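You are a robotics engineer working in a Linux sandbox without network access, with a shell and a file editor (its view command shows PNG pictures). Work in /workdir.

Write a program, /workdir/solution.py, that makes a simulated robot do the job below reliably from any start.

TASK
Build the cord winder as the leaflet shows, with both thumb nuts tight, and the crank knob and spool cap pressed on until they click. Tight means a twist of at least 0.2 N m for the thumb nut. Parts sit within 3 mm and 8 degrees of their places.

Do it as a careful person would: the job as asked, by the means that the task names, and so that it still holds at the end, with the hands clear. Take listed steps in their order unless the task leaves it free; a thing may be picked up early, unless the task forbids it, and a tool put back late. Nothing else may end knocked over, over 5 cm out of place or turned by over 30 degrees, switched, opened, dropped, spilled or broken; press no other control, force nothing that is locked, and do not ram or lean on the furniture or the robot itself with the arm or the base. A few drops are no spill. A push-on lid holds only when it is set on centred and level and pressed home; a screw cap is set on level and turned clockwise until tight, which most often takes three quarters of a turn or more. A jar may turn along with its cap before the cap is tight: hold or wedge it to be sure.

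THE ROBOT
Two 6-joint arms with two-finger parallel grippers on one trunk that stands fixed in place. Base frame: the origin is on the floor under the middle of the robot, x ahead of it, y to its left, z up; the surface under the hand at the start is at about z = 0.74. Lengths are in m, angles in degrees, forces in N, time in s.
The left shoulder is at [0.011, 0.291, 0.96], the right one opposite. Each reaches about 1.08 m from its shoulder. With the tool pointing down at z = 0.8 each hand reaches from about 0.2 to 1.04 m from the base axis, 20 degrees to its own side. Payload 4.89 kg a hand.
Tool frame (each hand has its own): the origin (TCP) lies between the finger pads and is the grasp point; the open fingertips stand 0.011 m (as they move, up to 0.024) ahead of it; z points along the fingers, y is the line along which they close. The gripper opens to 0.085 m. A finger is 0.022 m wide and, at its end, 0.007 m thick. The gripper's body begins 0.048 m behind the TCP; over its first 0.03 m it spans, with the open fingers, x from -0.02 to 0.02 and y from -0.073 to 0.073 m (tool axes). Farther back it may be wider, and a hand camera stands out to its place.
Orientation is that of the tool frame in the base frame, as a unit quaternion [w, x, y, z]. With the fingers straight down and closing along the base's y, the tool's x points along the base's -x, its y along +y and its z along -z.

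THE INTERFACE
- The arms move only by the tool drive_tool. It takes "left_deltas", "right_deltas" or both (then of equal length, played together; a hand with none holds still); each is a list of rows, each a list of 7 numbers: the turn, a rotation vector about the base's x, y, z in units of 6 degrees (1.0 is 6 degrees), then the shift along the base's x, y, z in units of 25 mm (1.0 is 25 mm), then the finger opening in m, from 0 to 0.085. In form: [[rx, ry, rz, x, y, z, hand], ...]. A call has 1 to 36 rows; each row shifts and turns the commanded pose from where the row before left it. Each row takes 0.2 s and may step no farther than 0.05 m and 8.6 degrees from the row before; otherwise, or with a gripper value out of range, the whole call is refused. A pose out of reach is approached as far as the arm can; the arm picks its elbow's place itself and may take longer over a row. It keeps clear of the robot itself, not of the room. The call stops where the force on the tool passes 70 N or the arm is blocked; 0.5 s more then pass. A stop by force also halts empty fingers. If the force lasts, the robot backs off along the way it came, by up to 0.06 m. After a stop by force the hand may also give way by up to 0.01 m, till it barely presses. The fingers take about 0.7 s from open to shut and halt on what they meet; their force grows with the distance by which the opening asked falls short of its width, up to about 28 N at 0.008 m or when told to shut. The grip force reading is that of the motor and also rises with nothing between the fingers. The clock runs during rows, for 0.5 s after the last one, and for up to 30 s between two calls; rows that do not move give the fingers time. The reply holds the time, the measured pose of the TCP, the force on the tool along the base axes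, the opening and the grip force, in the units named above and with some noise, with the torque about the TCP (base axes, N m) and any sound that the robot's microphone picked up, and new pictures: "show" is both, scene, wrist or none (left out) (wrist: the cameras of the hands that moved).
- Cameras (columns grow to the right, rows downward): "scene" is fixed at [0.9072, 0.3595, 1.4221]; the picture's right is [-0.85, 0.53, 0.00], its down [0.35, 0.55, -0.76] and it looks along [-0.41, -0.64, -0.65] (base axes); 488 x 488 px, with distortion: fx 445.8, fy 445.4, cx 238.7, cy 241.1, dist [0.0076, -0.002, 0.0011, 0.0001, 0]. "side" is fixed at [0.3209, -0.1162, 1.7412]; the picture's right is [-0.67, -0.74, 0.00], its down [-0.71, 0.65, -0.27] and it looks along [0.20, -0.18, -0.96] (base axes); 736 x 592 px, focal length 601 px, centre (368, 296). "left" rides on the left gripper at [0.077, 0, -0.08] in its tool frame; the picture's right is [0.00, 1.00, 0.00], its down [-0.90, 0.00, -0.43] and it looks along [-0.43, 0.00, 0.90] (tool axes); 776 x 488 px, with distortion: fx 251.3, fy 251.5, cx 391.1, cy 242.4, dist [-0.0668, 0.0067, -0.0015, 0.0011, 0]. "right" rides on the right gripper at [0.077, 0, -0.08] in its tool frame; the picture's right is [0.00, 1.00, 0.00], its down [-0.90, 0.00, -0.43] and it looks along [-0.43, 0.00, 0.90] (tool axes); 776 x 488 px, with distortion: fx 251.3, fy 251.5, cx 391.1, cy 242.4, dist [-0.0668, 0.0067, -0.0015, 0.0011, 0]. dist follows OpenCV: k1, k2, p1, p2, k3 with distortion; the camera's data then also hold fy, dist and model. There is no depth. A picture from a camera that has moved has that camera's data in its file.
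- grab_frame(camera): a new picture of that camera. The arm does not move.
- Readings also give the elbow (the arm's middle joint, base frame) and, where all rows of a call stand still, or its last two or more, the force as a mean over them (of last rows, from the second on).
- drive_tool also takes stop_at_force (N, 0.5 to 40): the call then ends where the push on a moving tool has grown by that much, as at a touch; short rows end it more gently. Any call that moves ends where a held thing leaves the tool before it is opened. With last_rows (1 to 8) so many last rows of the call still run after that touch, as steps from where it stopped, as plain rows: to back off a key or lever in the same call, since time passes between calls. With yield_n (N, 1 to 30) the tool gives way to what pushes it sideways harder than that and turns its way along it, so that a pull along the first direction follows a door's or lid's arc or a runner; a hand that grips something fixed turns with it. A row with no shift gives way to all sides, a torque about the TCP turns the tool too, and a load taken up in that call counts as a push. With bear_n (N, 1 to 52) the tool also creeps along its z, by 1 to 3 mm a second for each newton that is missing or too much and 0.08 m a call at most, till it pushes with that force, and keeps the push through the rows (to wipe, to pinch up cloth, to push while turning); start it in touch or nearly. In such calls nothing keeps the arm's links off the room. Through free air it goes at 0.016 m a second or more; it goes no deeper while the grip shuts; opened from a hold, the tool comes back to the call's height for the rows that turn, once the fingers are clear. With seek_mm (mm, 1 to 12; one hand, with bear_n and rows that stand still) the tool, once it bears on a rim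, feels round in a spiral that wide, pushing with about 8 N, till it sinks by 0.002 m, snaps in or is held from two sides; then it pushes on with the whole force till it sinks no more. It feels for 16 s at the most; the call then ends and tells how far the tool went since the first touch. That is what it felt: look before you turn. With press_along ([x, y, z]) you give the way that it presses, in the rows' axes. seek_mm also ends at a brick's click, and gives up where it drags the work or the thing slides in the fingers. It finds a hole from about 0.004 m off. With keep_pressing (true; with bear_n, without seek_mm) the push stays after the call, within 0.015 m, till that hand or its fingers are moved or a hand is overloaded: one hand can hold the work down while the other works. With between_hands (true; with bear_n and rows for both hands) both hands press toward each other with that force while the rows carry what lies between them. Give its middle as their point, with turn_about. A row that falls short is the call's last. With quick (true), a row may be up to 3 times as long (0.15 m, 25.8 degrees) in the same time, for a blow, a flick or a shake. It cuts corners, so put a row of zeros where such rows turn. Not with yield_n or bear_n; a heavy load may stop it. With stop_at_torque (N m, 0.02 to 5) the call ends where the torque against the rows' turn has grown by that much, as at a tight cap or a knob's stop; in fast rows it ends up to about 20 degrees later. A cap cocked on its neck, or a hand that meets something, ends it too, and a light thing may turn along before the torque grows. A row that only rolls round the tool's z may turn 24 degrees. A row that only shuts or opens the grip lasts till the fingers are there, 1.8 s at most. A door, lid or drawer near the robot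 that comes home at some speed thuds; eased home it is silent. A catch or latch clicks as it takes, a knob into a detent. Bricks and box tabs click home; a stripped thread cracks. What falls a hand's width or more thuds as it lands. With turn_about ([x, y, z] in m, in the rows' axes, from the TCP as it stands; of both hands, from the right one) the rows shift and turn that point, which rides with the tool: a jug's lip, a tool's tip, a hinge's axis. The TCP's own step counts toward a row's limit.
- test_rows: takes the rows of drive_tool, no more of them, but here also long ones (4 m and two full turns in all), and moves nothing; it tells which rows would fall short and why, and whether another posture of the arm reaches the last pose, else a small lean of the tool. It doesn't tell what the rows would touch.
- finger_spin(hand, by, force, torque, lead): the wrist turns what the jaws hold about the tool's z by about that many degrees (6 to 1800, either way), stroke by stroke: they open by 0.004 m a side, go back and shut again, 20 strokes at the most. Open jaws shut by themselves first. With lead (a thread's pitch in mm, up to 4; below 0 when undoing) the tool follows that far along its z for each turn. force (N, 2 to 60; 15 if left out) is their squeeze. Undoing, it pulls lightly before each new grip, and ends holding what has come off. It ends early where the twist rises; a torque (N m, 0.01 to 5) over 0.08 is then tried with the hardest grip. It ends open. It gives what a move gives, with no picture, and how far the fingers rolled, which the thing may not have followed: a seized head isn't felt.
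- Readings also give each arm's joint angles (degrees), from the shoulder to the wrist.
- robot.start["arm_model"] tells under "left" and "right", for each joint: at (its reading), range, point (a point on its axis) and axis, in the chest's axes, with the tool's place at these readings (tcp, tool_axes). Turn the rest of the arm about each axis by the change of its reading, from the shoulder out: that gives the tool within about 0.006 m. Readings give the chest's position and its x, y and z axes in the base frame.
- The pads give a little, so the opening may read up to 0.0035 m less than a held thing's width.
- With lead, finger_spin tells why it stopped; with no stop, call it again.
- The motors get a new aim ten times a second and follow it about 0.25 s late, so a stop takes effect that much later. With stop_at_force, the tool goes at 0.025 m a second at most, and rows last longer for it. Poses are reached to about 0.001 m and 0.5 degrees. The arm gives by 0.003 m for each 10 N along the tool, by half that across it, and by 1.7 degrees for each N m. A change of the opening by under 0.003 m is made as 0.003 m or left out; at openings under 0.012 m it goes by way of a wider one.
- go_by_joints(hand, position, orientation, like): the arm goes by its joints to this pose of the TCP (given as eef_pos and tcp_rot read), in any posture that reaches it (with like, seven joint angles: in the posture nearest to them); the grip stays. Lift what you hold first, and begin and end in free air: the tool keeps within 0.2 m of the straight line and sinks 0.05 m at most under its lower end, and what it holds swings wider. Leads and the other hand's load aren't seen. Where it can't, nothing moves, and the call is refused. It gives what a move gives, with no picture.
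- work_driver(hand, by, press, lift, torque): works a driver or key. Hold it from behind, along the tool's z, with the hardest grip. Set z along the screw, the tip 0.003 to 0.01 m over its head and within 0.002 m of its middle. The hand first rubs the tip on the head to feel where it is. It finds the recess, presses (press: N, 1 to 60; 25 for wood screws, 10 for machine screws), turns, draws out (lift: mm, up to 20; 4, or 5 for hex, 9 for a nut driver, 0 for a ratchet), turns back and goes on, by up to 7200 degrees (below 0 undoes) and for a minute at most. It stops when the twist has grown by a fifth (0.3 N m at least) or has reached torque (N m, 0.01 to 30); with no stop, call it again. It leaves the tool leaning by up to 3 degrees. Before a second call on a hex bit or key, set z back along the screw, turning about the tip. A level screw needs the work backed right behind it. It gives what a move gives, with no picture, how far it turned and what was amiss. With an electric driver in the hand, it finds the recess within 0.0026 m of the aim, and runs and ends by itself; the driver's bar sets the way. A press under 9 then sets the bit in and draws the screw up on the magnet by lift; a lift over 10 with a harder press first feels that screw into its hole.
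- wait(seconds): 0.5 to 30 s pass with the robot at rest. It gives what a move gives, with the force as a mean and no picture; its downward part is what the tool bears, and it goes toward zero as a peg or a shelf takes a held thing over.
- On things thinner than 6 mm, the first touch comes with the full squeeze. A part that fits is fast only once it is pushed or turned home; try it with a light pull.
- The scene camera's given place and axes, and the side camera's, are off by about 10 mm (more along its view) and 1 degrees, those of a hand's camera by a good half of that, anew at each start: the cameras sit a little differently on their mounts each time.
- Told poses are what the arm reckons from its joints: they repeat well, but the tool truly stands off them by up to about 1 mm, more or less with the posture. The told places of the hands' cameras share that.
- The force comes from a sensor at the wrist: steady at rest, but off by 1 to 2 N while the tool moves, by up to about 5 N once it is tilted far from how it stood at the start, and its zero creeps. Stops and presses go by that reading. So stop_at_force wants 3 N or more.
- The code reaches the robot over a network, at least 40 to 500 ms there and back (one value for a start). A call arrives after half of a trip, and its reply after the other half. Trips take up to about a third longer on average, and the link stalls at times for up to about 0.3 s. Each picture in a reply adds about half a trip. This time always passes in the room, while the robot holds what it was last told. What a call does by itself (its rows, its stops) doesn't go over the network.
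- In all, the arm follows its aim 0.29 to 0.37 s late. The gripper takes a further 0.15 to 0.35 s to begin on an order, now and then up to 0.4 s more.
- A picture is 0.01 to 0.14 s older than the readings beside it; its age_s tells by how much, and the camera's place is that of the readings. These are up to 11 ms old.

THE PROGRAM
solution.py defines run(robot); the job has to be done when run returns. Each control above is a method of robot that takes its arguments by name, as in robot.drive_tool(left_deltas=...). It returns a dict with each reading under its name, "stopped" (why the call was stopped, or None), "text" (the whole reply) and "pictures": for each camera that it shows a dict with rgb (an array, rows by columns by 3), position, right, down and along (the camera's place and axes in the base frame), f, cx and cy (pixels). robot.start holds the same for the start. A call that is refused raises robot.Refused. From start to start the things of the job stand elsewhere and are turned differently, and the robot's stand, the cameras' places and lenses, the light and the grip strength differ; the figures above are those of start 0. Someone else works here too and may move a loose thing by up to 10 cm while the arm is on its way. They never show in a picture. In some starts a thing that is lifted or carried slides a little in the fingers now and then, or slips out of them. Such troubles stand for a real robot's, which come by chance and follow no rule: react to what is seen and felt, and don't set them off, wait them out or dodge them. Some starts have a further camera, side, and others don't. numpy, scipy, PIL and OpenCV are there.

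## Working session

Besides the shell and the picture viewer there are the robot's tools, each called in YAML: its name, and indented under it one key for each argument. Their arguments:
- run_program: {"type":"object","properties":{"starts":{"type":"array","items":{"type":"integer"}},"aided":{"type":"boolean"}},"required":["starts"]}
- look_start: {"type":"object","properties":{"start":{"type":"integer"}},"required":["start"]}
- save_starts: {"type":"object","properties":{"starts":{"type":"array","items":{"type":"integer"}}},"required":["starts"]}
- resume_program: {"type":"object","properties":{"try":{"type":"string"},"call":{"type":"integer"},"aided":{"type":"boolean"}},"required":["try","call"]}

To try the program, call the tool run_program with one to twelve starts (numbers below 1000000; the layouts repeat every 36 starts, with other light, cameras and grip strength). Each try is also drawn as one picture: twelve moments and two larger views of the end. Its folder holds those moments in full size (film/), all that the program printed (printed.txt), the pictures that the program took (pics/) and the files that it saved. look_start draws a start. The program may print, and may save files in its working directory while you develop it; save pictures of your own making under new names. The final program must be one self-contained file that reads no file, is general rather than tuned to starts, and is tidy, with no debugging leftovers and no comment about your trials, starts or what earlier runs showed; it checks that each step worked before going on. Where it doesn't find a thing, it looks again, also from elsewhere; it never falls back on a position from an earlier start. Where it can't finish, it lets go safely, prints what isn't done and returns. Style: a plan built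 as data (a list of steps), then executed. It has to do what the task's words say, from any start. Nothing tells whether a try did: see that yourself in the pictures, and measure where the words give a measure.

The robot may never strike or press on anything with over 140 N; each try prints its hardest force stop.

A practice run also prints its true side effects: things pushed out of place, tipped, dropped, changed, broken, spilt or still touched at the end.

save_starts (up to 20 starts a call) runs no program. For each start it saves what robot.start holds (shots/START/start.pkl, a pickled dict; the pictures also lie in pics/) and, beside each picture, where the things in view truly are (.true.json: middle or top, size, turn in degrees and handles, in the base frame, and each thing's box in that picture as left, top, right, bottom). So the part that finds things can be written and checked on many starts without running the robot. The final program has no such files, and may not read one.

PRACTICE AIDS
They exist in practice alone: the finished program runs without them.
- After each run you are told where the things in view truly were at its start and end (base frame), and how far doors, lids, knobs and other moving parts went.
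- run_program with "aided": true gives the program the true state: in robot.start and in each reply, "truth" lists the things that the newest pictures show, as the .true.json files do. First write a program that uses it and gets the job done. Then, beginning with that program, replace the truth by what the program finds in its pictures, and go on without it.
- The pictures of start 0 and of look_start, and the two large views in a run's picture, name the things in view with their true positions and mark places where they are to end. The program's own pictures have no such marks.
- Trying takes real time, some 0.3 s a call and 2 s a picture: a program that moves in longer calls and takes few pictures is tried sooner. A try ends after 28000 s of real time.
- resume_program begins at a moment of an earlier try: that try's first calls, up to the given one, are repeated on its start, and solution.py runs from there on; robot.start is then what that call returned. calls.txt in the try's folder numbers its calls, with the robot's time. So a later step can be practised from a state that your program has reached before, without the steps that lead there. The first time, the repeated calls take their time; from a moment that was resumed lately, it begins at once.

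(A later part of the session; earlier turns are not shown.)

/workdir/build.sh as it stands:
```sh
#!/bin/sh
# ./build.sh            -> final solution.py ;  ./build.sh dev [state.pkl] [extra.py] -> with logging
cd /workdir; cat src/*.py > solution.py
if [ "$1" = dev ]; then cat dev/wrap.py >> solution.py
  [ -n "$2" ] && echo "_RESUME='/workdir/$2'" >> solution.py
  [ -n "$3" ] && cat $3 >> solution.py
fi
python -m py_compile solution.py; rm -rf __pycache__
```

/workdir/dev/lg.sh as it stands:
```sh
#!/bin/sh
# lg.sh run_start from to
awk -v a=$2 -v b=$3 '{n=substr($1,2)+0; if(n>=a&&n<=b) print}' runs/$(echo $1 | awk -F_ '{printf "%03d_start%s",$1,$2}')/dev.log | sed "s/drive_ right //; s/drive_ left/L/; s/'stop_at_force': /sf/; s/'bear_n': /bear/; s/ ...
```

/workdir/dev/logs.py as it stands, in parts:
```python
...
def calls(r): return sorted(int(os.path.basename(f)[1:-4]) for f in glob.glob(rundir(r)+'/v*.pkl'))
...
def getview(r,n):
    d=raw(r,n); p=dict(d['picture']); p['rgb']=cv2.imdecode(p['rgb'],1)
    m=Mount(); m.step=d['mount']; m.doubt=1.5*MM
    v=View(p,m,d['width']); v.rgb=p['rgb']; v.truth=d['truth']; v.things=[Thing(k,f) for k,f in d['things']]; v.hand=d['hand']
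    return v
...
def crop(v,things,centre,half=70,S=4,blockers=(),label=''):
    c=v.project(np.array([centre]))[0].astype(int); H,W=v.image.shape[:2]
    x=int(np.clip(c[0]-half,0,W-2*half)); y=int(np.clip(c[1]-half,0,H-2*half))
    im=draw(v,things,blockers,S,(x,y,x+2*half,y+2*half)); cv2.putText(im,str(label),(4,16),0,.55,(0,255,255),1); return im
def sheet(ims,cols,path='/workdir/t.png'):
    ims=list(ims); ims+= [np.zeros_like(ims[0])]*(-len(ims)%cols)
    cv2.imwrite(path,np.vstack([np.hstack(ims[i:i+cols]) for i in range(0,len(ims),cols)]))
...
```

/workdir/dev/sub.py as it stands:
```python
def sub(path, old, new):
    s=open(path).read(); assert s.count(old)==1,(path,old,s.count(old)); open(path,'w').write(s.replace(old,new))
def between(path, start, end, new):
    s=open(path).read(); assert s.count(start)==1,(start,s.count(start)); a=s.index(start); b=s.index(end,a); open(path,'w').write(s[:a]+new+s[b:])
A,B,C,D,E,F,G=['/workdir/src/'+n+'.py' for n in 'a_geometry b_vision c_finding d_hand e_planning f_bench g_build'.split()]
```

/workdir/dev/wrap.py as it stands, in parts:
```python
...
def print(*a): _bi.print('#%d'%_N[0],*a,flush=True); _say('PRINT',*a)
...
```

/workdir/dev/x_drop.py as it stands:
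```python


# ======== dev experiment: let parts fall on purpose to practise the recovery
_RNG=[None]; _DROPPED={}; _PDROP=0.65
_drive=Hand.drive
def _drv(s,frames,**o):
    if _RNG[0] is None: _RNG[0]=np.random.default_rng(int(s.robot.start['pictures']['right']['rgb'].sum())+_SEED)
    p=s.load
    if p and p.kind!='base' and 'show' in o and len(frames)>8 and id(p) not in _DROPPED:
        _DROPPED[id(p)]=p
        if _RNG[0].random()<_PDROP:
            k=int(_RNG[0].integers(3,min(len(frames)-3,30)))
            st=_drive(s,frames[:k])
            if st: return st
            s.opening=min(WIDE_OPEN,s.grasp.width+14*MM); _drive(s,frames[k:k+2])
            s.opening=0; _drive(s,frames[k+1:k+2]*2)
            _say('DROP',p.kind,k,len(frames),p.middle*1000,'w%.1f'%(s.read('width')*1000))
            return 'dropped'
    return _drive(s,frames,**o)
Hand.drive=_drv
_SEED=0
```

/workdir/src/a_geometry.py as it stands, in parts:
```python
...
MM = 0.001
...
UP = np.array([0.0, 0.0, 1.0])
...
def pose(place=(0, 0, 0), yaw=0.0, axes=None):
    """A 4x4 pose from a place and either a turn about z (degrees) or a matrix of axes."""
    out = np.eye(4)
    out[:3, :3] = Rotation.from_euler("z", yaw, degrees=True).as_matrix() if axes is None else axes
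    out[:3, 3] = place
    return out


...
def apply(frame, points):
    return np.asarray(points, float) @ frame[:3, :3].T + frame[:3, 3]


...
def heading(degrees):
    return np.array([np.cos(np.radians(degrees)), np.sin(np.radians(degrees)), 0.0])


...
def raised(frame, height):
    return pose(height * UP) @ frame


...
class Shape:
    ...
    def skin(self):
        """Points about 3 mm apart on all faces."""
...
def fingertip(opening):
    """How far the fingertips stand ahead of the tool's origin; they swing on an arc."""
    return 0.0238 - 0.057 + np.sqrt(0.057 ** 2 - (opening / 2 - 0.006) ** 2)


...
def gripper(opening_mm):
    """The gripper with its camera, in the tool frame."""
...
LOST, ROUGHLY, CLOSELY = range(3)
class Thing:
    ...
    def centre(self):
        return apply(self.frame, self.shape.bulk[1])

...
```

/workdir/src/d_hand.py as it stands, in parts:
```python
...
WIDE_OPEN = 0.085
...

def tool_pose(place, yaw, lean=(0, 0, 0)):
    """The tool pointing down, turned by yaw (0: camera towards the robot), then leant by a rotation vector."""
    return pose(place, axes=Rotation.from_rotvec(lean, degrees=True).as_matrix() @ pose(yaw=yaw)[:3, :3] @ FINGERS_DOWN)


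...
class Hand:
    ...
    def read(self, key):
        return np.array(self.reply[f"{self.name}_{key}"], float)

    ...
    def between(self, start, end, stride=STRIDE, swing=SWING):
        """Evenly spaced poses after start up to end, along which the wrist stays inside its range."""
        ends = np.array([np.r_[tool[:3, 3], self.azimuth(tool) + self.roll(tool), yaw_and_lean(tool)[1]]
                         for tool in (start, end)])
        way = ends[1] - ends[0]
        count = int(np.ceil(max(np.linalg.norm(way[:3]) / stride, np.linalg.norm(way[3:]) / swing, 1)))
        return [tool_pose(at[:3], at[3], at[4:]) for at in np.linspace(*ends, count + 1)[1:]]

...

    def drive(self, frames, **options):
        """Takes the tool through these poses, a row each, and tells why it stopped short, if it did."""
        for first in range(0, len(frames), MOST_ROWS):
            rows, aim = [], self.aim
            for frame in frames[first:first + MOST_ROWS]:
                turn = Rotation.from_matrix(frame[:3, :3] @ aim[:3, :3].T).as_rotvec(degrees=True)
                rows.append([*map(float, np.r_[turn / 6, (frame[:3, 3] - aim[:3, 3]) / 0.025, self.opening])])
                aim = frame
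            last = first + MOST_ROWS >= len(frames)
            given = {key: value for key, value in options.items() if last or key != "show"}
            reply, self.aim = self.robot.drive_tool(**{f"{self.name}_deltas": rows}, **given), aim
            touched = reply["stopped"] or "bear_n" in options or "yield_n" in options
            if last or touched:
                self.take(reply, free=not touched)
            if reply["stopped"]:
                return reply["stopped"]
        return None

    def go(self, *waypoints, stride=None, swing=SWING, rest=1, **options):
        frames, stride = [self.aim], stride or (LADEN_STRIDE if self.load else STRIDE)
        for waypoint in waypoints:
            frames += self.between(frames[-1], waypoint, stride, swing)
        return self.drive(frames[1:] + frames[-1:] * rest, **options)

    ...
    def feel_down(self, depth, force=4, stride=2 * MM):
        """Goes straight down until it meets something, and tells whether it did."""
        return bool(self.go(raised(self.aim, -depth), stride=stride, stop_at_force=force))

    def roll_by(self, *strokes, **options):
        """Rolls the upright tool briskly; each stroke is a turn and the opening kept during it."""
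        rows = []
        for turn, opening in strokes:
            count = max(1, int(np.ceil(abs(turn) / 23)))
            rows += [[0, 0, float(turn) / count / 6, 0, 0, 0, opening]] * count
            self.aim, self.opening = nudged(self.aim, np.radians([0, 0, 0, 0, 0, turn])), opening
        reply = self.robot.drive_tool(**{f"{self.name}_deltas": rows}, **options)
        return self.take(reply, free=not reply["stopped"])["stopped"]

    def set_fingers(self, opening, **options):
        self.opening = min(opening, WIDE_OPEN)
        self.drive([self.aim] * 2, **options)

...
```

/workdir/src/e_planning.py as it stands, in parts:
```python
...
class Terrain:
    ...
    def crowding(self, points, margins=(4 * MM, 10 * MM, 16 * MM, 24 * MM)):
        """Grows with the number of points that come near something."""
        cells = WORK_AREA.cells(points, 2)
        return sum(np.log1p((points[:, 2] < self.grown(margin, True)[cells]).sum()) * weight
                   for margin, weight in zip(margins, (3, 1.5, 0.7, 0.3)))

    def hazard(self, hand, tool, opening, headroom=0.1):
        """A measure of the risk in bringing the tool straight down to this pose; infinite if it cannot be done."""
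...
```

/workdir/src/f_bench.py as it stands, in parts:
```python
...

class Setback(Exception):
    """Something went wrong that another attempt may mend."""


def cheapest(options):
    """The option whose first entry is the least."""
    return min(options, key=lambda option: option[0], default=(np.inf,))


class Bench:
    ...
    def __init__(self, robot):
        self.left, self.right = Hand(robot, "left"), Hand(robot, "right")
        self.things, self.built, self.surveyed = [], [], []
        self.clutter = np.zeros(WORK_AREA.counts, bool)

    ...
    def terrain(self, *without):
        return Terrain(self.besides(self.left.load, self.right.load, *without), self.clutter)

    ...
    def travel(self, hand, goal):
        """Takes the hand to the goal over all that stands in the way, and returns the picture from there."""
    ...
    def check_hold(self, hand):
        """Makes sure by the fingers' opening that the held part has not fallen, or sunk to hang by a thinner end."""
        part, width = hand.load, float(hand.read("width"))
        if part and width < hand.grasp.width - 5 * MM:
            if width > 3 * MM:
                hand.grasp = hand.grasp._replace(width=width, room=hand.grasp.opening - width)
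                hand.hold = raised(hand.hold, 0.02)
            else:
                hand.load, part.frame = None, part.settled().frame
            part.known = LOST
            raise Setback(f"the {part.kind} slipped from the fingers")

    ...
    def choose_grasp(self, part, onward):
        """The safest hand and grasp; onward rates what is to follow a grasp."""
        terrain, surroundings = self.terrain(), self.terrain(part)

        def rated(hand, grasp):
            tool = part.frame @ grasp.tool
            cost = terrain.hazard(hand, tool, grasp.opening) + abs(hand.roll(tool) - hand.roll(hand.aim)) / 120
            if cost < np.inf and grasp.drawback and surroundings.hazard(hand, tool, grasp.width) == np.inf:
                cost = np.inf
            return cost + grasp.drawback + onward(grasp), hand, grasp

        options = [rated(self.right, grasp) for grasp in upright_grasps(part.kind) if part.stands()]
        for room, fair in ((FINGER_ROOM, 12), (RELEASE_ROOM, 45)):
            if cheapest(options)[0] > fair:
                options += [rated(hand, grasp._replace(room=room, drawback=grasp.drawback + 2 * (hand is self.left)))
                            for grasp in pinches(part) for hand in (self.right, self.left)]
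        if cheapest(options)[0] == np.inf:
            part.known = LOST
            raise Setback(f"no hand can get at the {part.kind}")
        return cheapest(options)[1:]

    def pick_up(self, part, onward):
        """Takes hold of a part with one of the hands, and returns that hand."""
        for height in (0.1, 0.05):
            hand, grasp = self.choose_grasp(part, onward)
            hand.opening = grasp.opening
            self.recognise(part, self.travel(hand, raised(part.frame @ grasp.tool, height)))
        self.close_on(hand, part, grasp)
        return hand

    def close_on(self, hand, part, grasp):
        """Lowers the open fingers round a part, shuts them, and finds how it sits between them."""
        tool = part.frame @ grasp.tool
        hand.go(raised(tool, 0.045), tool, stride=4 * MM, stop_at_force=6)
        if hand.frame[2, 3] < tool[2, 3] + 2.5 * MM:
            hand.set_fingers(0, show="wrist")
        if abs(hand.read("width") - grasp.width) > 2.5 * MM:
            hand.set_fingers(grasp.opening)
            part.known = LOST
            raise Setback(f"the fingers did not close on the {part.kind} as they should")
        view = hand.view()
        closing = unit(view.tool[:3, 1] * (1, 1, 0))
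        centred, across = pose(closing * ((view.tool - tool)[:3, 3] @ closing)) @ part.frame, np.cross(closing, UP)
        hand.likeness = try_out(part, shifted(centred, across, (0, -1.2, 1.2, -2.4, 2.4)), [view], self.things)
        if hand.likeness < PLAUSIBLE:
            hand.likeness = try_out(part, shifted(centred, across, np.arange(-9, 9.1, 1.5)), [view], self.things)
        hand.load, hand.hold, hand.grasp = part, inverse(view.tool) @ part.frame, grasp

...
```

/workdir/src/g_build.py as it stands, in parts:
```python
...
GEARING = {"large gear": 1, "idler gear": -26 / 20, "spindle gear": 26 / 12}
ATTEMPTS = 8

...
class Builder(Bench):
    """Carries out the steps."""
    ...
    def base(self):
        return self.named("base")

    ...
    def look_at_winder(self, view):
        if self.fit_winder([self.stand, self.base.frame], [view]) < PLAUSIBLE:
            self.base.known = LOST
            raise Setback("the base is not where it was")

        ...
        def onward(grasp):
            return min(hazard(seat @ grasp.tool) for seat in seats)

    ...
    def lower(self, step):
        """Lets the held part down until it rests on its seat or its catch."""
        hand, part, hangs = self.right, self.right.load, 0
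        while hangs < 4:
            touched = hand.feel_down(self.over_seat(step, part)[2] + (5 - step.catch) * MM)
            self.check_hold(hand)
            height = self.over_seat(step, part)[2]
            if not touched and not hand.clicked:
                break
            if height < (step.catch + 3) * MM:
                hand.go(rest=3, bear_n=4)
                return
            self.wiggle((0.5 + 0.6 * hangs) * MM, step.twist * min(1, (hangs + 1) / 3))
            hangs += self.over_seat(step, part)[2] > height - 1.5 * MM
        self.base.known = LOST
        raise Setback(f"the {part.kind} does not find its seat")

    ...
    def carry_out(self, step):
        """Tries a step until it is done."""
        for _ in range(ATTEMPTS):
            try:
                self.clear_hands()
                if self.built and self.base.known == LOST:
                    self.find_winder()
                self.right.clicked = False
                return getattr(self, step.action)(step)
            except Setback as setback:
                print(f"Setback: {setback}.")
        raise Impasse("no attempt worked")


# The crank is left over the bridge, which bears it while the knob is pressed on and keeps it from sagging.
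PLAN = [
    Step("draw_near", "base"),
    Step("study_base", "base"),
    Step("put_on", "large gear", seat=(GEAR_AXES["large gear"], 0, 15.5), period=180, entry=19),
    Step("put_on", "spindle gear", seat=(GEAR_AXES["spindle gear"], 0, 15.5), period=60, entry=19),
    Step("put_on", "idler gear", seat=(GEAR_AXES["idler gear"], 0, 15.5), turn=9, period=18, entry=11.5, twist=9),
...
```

View /workdir/runs/023_start27/film.png

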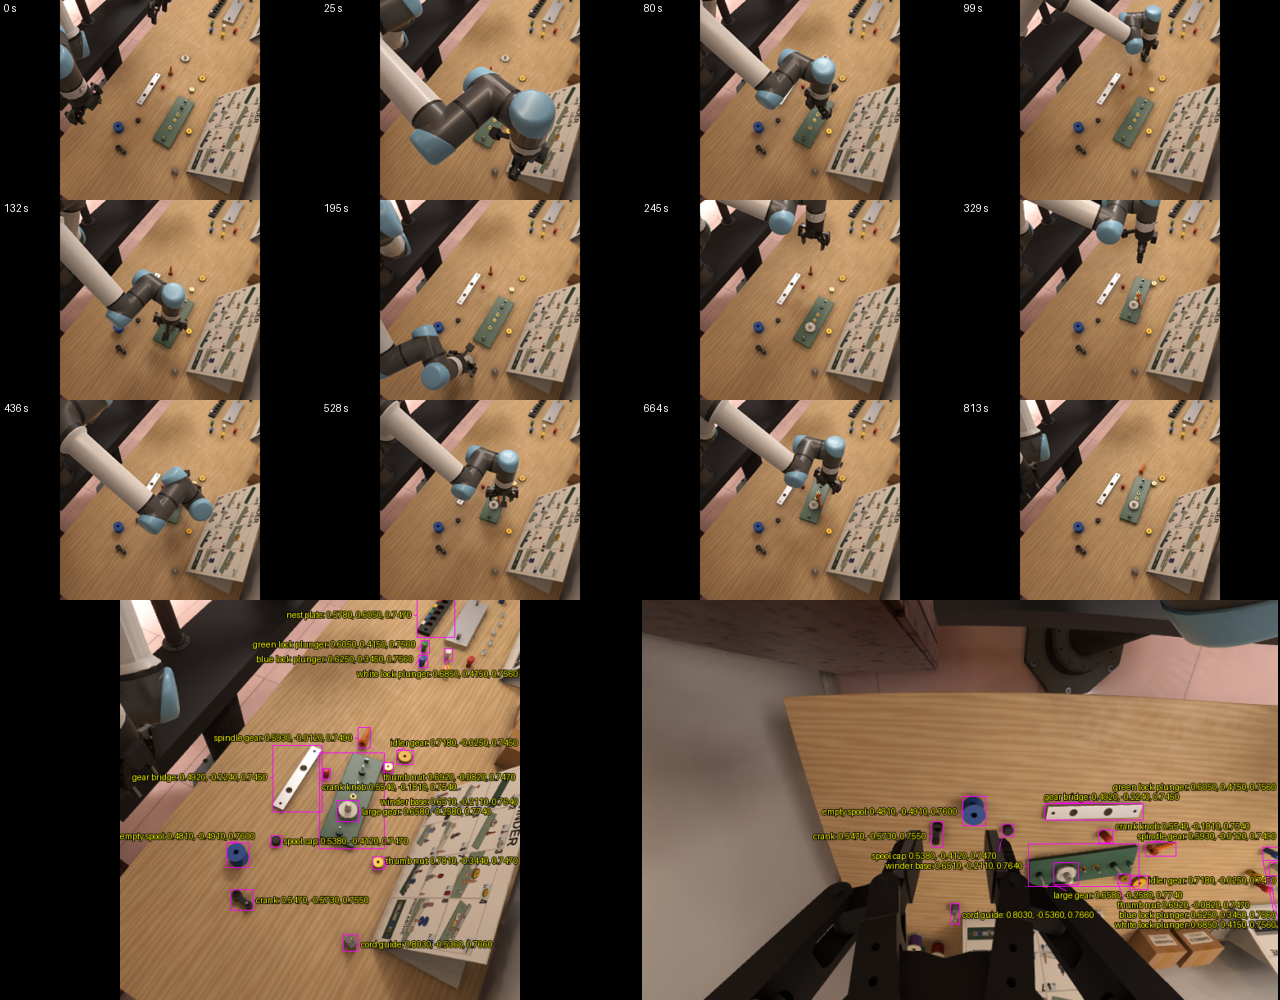

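```bash
cd /workdir && cat > /tmp/e.py <<'EOF'
exec(open('dev/sub.py').read())
sub(D,'''        count = int(np.ceil(max(np.linalg.norm(way[:3]) / stride, np.linalg.norm(way[3:]) / swing, 1)))
''','''        count = int(np.ceil(max(np.linalg.norm(way[:3]) / stride, (abs(way[3]) + np.linalg.norm(way[4:])) / swing, 1)))
''')
sub(F,'''class Setback(Exception):
    """Something went wrong that another attempt may mend."""


''','')
sub(D,'''def tool_pose(place''','''class Setback(Exception):
    """Something went wrong that another attempt may mend."""


def tool_pose(place''')
sub(D,'''    def drive(self, frames, **options):
''','''    def send(self, rows, **options):
        try:
            return self.robot.drive_tool(**{f"{self.name}_deltas": rows}, **options)
        except self.robot.Refused as refusal:
            raise Setback(f"a move was refused ({refusal})") from refusal

    def drive(self, frames, **options):
''')
sub(D,'''            reply, self.aim = self.robot.drive_tool(**{f"{self.name}_deltas": rows}, **given), aim
''','''            reply, self.aim = self.send(rows, **given), aim
''')
sub(D,'''        reply = self.robot.drive_tool(**{f"{self.name}_deltas": rows}, **options)
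''','''        reply = self.send(rows, **options)
''')
sub(F,'''hand.hold = raised(hand.hold, 0.02)''','''hand.hold = raised(hand.hold, 1.5 * part.shape.radius)''')
sub(F,'''        self.things, self.built, self.surveyed = [], [], []
''','''        self.things, self.built, self.surveyed, self.missed_grasps = [], [], [], []
''')
sub(F,'''                cost = np.inf
            return cost + grasp.drawback + onward(grasp), hand, grasp
''','''                cost = np.inf
            misses = sum(np.linalg.norm(apply(tool - missed, gripper(0).corners), axis=1).mean() < 0.04
                         for missed in self.missed_grasps)
            return cost + grasp.drawback + onward(grasp) + 10 * misses, hand, grasp
''')
sub(F,'''        if cheapest(options)[0] == np.inf:
            part.known = LOST
            raise Setback(f"no hand can get at the {part.kind}")
        return cheapest(options)[1:]
''','''        if cheapest(options)[0] == np.inf:
            self.drag_clear(part)
            raise Setback(f"the fingers could not get round the {part.kind}")
        return cheapest(options)[1:]

    def drag_clear(self, part):
        """Draws a part into the open with the shut fingertips bearing on it."""
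        terrain, skin, part.known = self.terrain(part), apply(raised(part.frame, MM), part.shape.skin), LOST
        top = np.r_[part.centre[:2], skin[np.hypot(*(skin - part.centre).T[:2]) < 12 * MM, 2].max() + fingertip(0)]
        _, way = cheapest((sum(terrain.crowding(skin + share * way) for share in (0.25, 0.5, 1)) + 30 * way[0], way)
                          for way in (0.04 * heading(angle) for angle in range(0, 360, 15)))
        cost, hand, yaw = cheapest((sum(terrain.hazard(hand, tool_pose(place, yaw), 0) for place in (top, top + way)),
                                    hand, yaw) for hand in (self.right, self.left) for yaw in range(0, 360, 15))
        if cost < np.inf:
            hand.set_fingers(0)
            self.travel(hand, tool_pose(top + 0.02 * UP, yaw))
            if hand.feel_down(0.026):
                hand.go(pose(way) @ hand.aim, stride=2 * MM, bear_n=8)
                part.frame = pose(way) @ part.frame
''')
sub(F,'''            hand.set_fingers(grasp.opening)
            part.known = LOST
''','''            hand.set_fingers(grasp.opening)
            part.known = LOST
            self.missed_grasps.append(tool)
''')
sub(G,'''                print(f"Setback: {setback}.")
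''','''                print(f"Setback: {setback}.")
                if self.built:
                    self.base.known = LOST
''')
sub(G,'''ATTEMPTS = 8''','''ATTEMPTS = 12''')
sub(G,'''            self.base.known = LOST
            raise Setback("the base is not where it was")''','''            raise Setback("the base is not where it was")''')
sub(G,'''        self.base.known = LOST
        raise Setback(f"the {part.kind} does not find its seat")''','''        raise Setback(f"the {part.kind} does not find its seat")''')
EOF
python /tmp/e.py; awk 'length>120' src/*.py; ls runs/023_start30/state* runs/023_start35/state* runs/023_start27/state*; cat > dev/x_here.py <<'EOF'


_new0=Builder.__init__
def _new1(s,robot):
    _new0(s,robot)
    for h in (s.left,s.right): h.aim=h.frame; h.opening=float(min(h.read('width'),WIDE_OPEN))
    if _CALL: _N[0]=_CALL
    for t in s.things:
        if t.kind in _LOSTK and t not in s.built: t.known=LOST; t.frame=pose(_LOSTK[t.kind])
    del PLAN[_STEPS:]
Builder.__init__=_new1
EOF
```

```text
runs/023_start27/state0.pkl
runs/023_start27/state14.pkl
runs/023_start27/state17.pkl
runs/023_start27/state54.pkl
runs/023_start30/state0.pkl
runs/023_start30/state121.pkl
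runs/023_start30/state14.pkl
runs/023_start30/state17.pkl
runs/023_start30/state45.pkl
runs/023_start30/state82.pkl
runs/023_start35/state0.pkl
runs/023_start35/state101.pkl
runs/023_start35/state117.pkl
runs/023_start35/state14.pkl
runs/023_start35/state17.pkl
runs/023_start35/state57.pkl
```

```bash
cd /workdir && cp dev/x_here.py /tmp/x.py && echo "_CALL=130; _LOSTK={'bridge':(0.75,-0.22,0.74)}; _STEPS=1" >> /tmp/x.py && ./build.sh dev runs/023_start30/state121.pkl /tmp/x.py
```

```text
(no output)
```

resume_program:
  try: "023_start30"
  call: 130
  aided: true

```text
start 30: the program ran to its end; ended at 695 s after 34 calls; force stops 0; side effects: none; picture: runs/024_start30/film.png
truly, at the start (base frame, m): winder base middle [0.751, -0.236, 0.764], turned -90.0 degrees; large gear middle [0.634, 0.152, 0.758], turned -24.0 degrees; idler gear middle [0.914, 0.079, 0.745], turned -16.0 degrees; spindle gear middle [0.87, -0.056, 0.778], turned 9.0 degrees; gear bridge middle [0.551, -0.109, 0.745], turned -129.0 degrees; crank middle [0.598, -0.407, 0.755], turned 36.0 degrees; empty spool middle [0.843, -0.567, 0.76], turned 178.0 degrees; cord guide middle [0.642, -0.342, 0.766], turned 146.0 degrees; thumb nut middle [0.789, -0.037, 0.747], turned -40.0 degrees; thumb nut middle [0.898, -0.272, 0.747], turned -138.0 degrees; crank knob middle [0.548, -0.247, 0.754], turned -38.0 degrees; spool cap middle [0.837, -0.332, 0.747], turned 166.0 degrees; blue lock plunger middle [0.725, 0.345, 0.756], turned -108.0 degrees; yellow lock plunger middle [0.805, 0.34, 0.756], turned -75.0 degrees; green lock plunger middle [0.705, 0.415, 0.756], turned -84.0 degrees
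truly, at the end (base frame, m): winder base middle [0.751, -0.236, 0.764], turned -90.0 degrees; large gear middle [0.751, -0.189, 0.774], turned 94.0 degrees; idler gear middle [0.752, -0.236, 0.76], turned 25.0 degrees; spindle gear middle [0.751, -0.269, 0.793], turned 30.0 degrees; gear bridge middle [0.752, -0.22, 0.772], turned -90.0 degrees; crank middle [0.598, -0.407, 0.755], turned 36.0 degrees; empty spool middle [0.843, -0.567, 0.76], turned 178.0 degrees; cord guide middle [0.642, -0.342, 0.766], turned 146.0 degrees; thumb nut middle [0.789, -0.037, 0.747], turned -40.0 degrees; thumb nut middle [0.898, -0.272, 0.747], turned -138.0 degrees; crank knob middle [0.548, -0.247, 0.754], turned -38.0 degrees; spool cap middle [0.837, -0.332, 0.747], turned 166.0 degrees; nest plate middle [0.678, 0.605, 0.747], turned -92.0 degrees
#140 Setback: the fingers could not get round the bridge.
#162 The cord winder is built.
```

```bash
cd /workdir; sh dev/lg.sh 24_30 130 170 150
```

```text
#130 t0 STEP put_on bridge cpu 0 rss 86
#136 t554 examined bridge [ 682. -226. 746.] -> [ 680.6 -217.9 745. ] lean 0 agr 0.78 true[ 0.4 -0.1 0. ] tilt 180
#139 t584 {sf4} [ 680.5 -217.5 773.9] F [0. 0.7 1. ] w0.0 row 13: force 
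#140 t589 {bear8} [ 660.5 -184.5 773.8] F [ 0.9 -1.7 8.9] w0.0 
#140 t589 PRINT Setback: the fingers could not get round the bridge.
#144 t606 base [-0.2 -0. 0. ] 0.64
#150 t633 examined bridge [ 662. -194. 746.] -> [ 660.7 -184.9 745. ] lean 0 agr 0.79 true[ 0.3 -0.1 0. ] tilt 180
#150 t633 grasp bridge right drawback 0 lean 0 roll 79
#151 t655 recognise bridge [ 0. -0.1 -0. ] 0.98
#151 t655 grasp bridge right drawback 0 lean 0 roll 79
#152 t658 recognise bridge [-0.2 0.1 -0. ] 0.97
#153 t662 {sf6} [ 660. -184.9 764.6] F [0.4 0.5 0.4] w56.4 
#154 t664 held bridge w32.0 [-0.5 -0.3 0. -0. 0.1 -0.1] 0.91
#155 t669 base [ 0.3 -0.3 -0. ] 0.75
#155 t669 hold True [-0.1 0. 0. 0. -0. 0. ] 0.81
#156 t671 base [ 0.1 0. -0. ] 0.75
#156 t671 hold True [ 0.1 0. -0. -0. 0. -0. ] 0.85
#158 t681 {sf4} [ 752.1 -219.4 791.8] F [0. 1.1 0.6] w32.0 row 36: force 
#159 t683 {bear4} [ 752.1 -219.4 791.8] F [-0.4 0.7 3.1] w32.0 
#159 t683 lowered [-0.1 0.7 0.1 0.1 -0. -0. ]
#162 t689 base [ 0.3 -0.2 -0. ] 0.74
#162 t689 confirmed bridge 0.98 [ 0.5 -0.4 -0.3] yaw -0.1
#162 t689 PRINT The cord winder is built.
#164 t695 END cpu 42
```

```bash
cd /workdir && export OMP_NUM_THREADS=1 OPENBLAS_NUM_THREADS=1 && sh dev/lg.sh 23_30 121 126 120 && cat > /tmp/a.py <<'EOF'
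exec(open('/workdir/dev/logs.py').read())
ims=[]
for r,n in (('23_30',123),('24_30',152)):
    cs=calls(r); n=min(cs,key=lambda c:abs(c-n))
    v=getview(r,n); t=[t for t in v.things if t.kind=='bridge'][0]
    print(n,[(x['centre'],x['yaw'],x['tilt']) for x in v.truth if x['name']=='gear bridge'])
    for x in (-94,-30,49,94):
        ims.append(crop(v,[],apply(t.frame,(x*MM,0,0.01)),half=32,S=5,label='%s %d'%(r,x)))
sheet(ims,4)
EOF
python /tmp/a.py
```

```text
#121 t502 base [-0.1 -0.2 -0. ] 0.68
#121 t502 confirmed idler gear 0.71 [-0.1 -0.8 2.1] yaw -98.9
#121 t502 STEP put_on bridge cpu 150 rss 253
#122 t504 grasp bridge right drawback 0 lean 0 roll 32
#123 t508 recognise bridge [-0.1 -0.5 -0. ] 0.97
#123 t508 grasp bridge right drawback 0 lean 0 roll 32
#124 t510 recognise bridge [ 0. -0. 0.] 0.96
#125 t515 {sf6} [ 550.6 -108.3 764.3] F [0.4 0.7 0.1] w55.9 
#126 t517 held bridge w32.0 [-0.3 -0.3 0.3 0.1 0.1 0.1] 0.92
123 [([0.551, -0.109, 0.745], -129.0, 0)]
152 [([0.661, -0.185, 0.745], -92.0, 180)]
```

View /workdir/t.png

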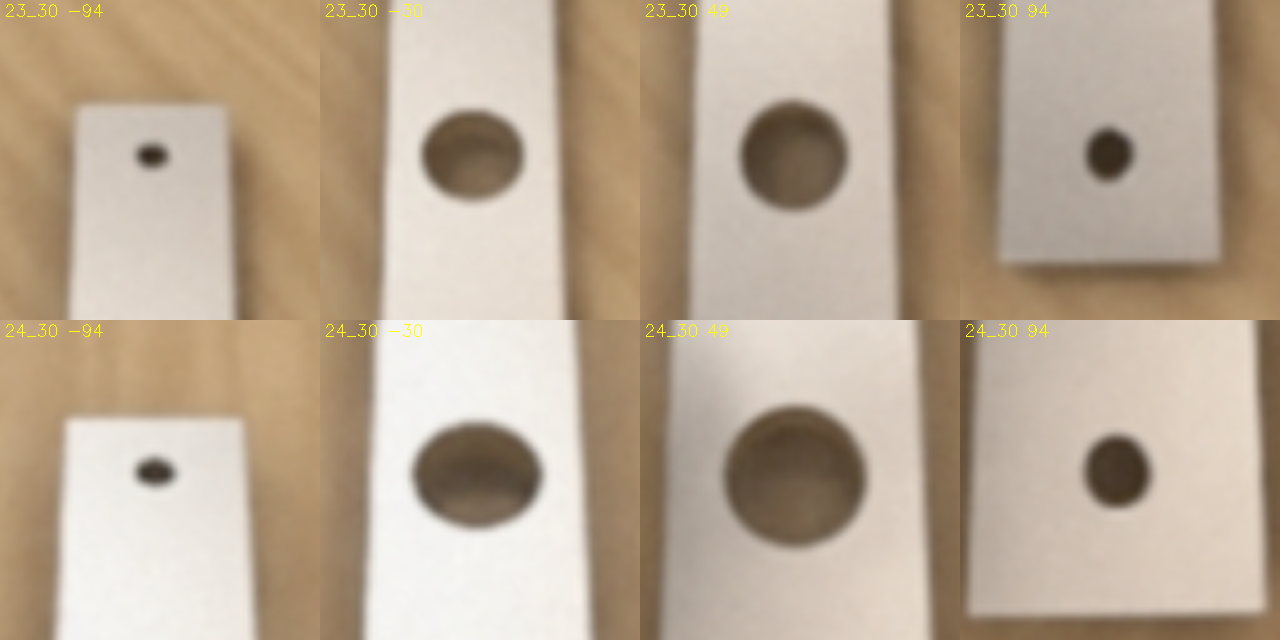

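```bash
cd /workdir && mkdir -p bak/src_024 && cp src/*.py bak/src_024/ && sed -i 's/_PDROP=0.65/_PDROP=0.8/' dev/x_drop.py && ./build.sh dev "" dev/x_drop.py && cat > dev/dr.sh <<'EOF'
#!/bin/sh
# dr.sh run : drops and their recovery, tersely
for d in $(ls -d runs/$(printf %03d $1)_start* | sort -t t -k3 -n); do echo "== $d"; grep -E "DROP|examined|PRINT|Traceback" $d/dev.log | grep -v "slipped from" | sed -E 's/  */ /g; s/examined/ex/; s/ t[0-9]+ / /; s/\[[^]]*\] -> //; s/PRINT (Setback: )?//' | cut -c1-110; done
EOF
```

```text
(no output)
```

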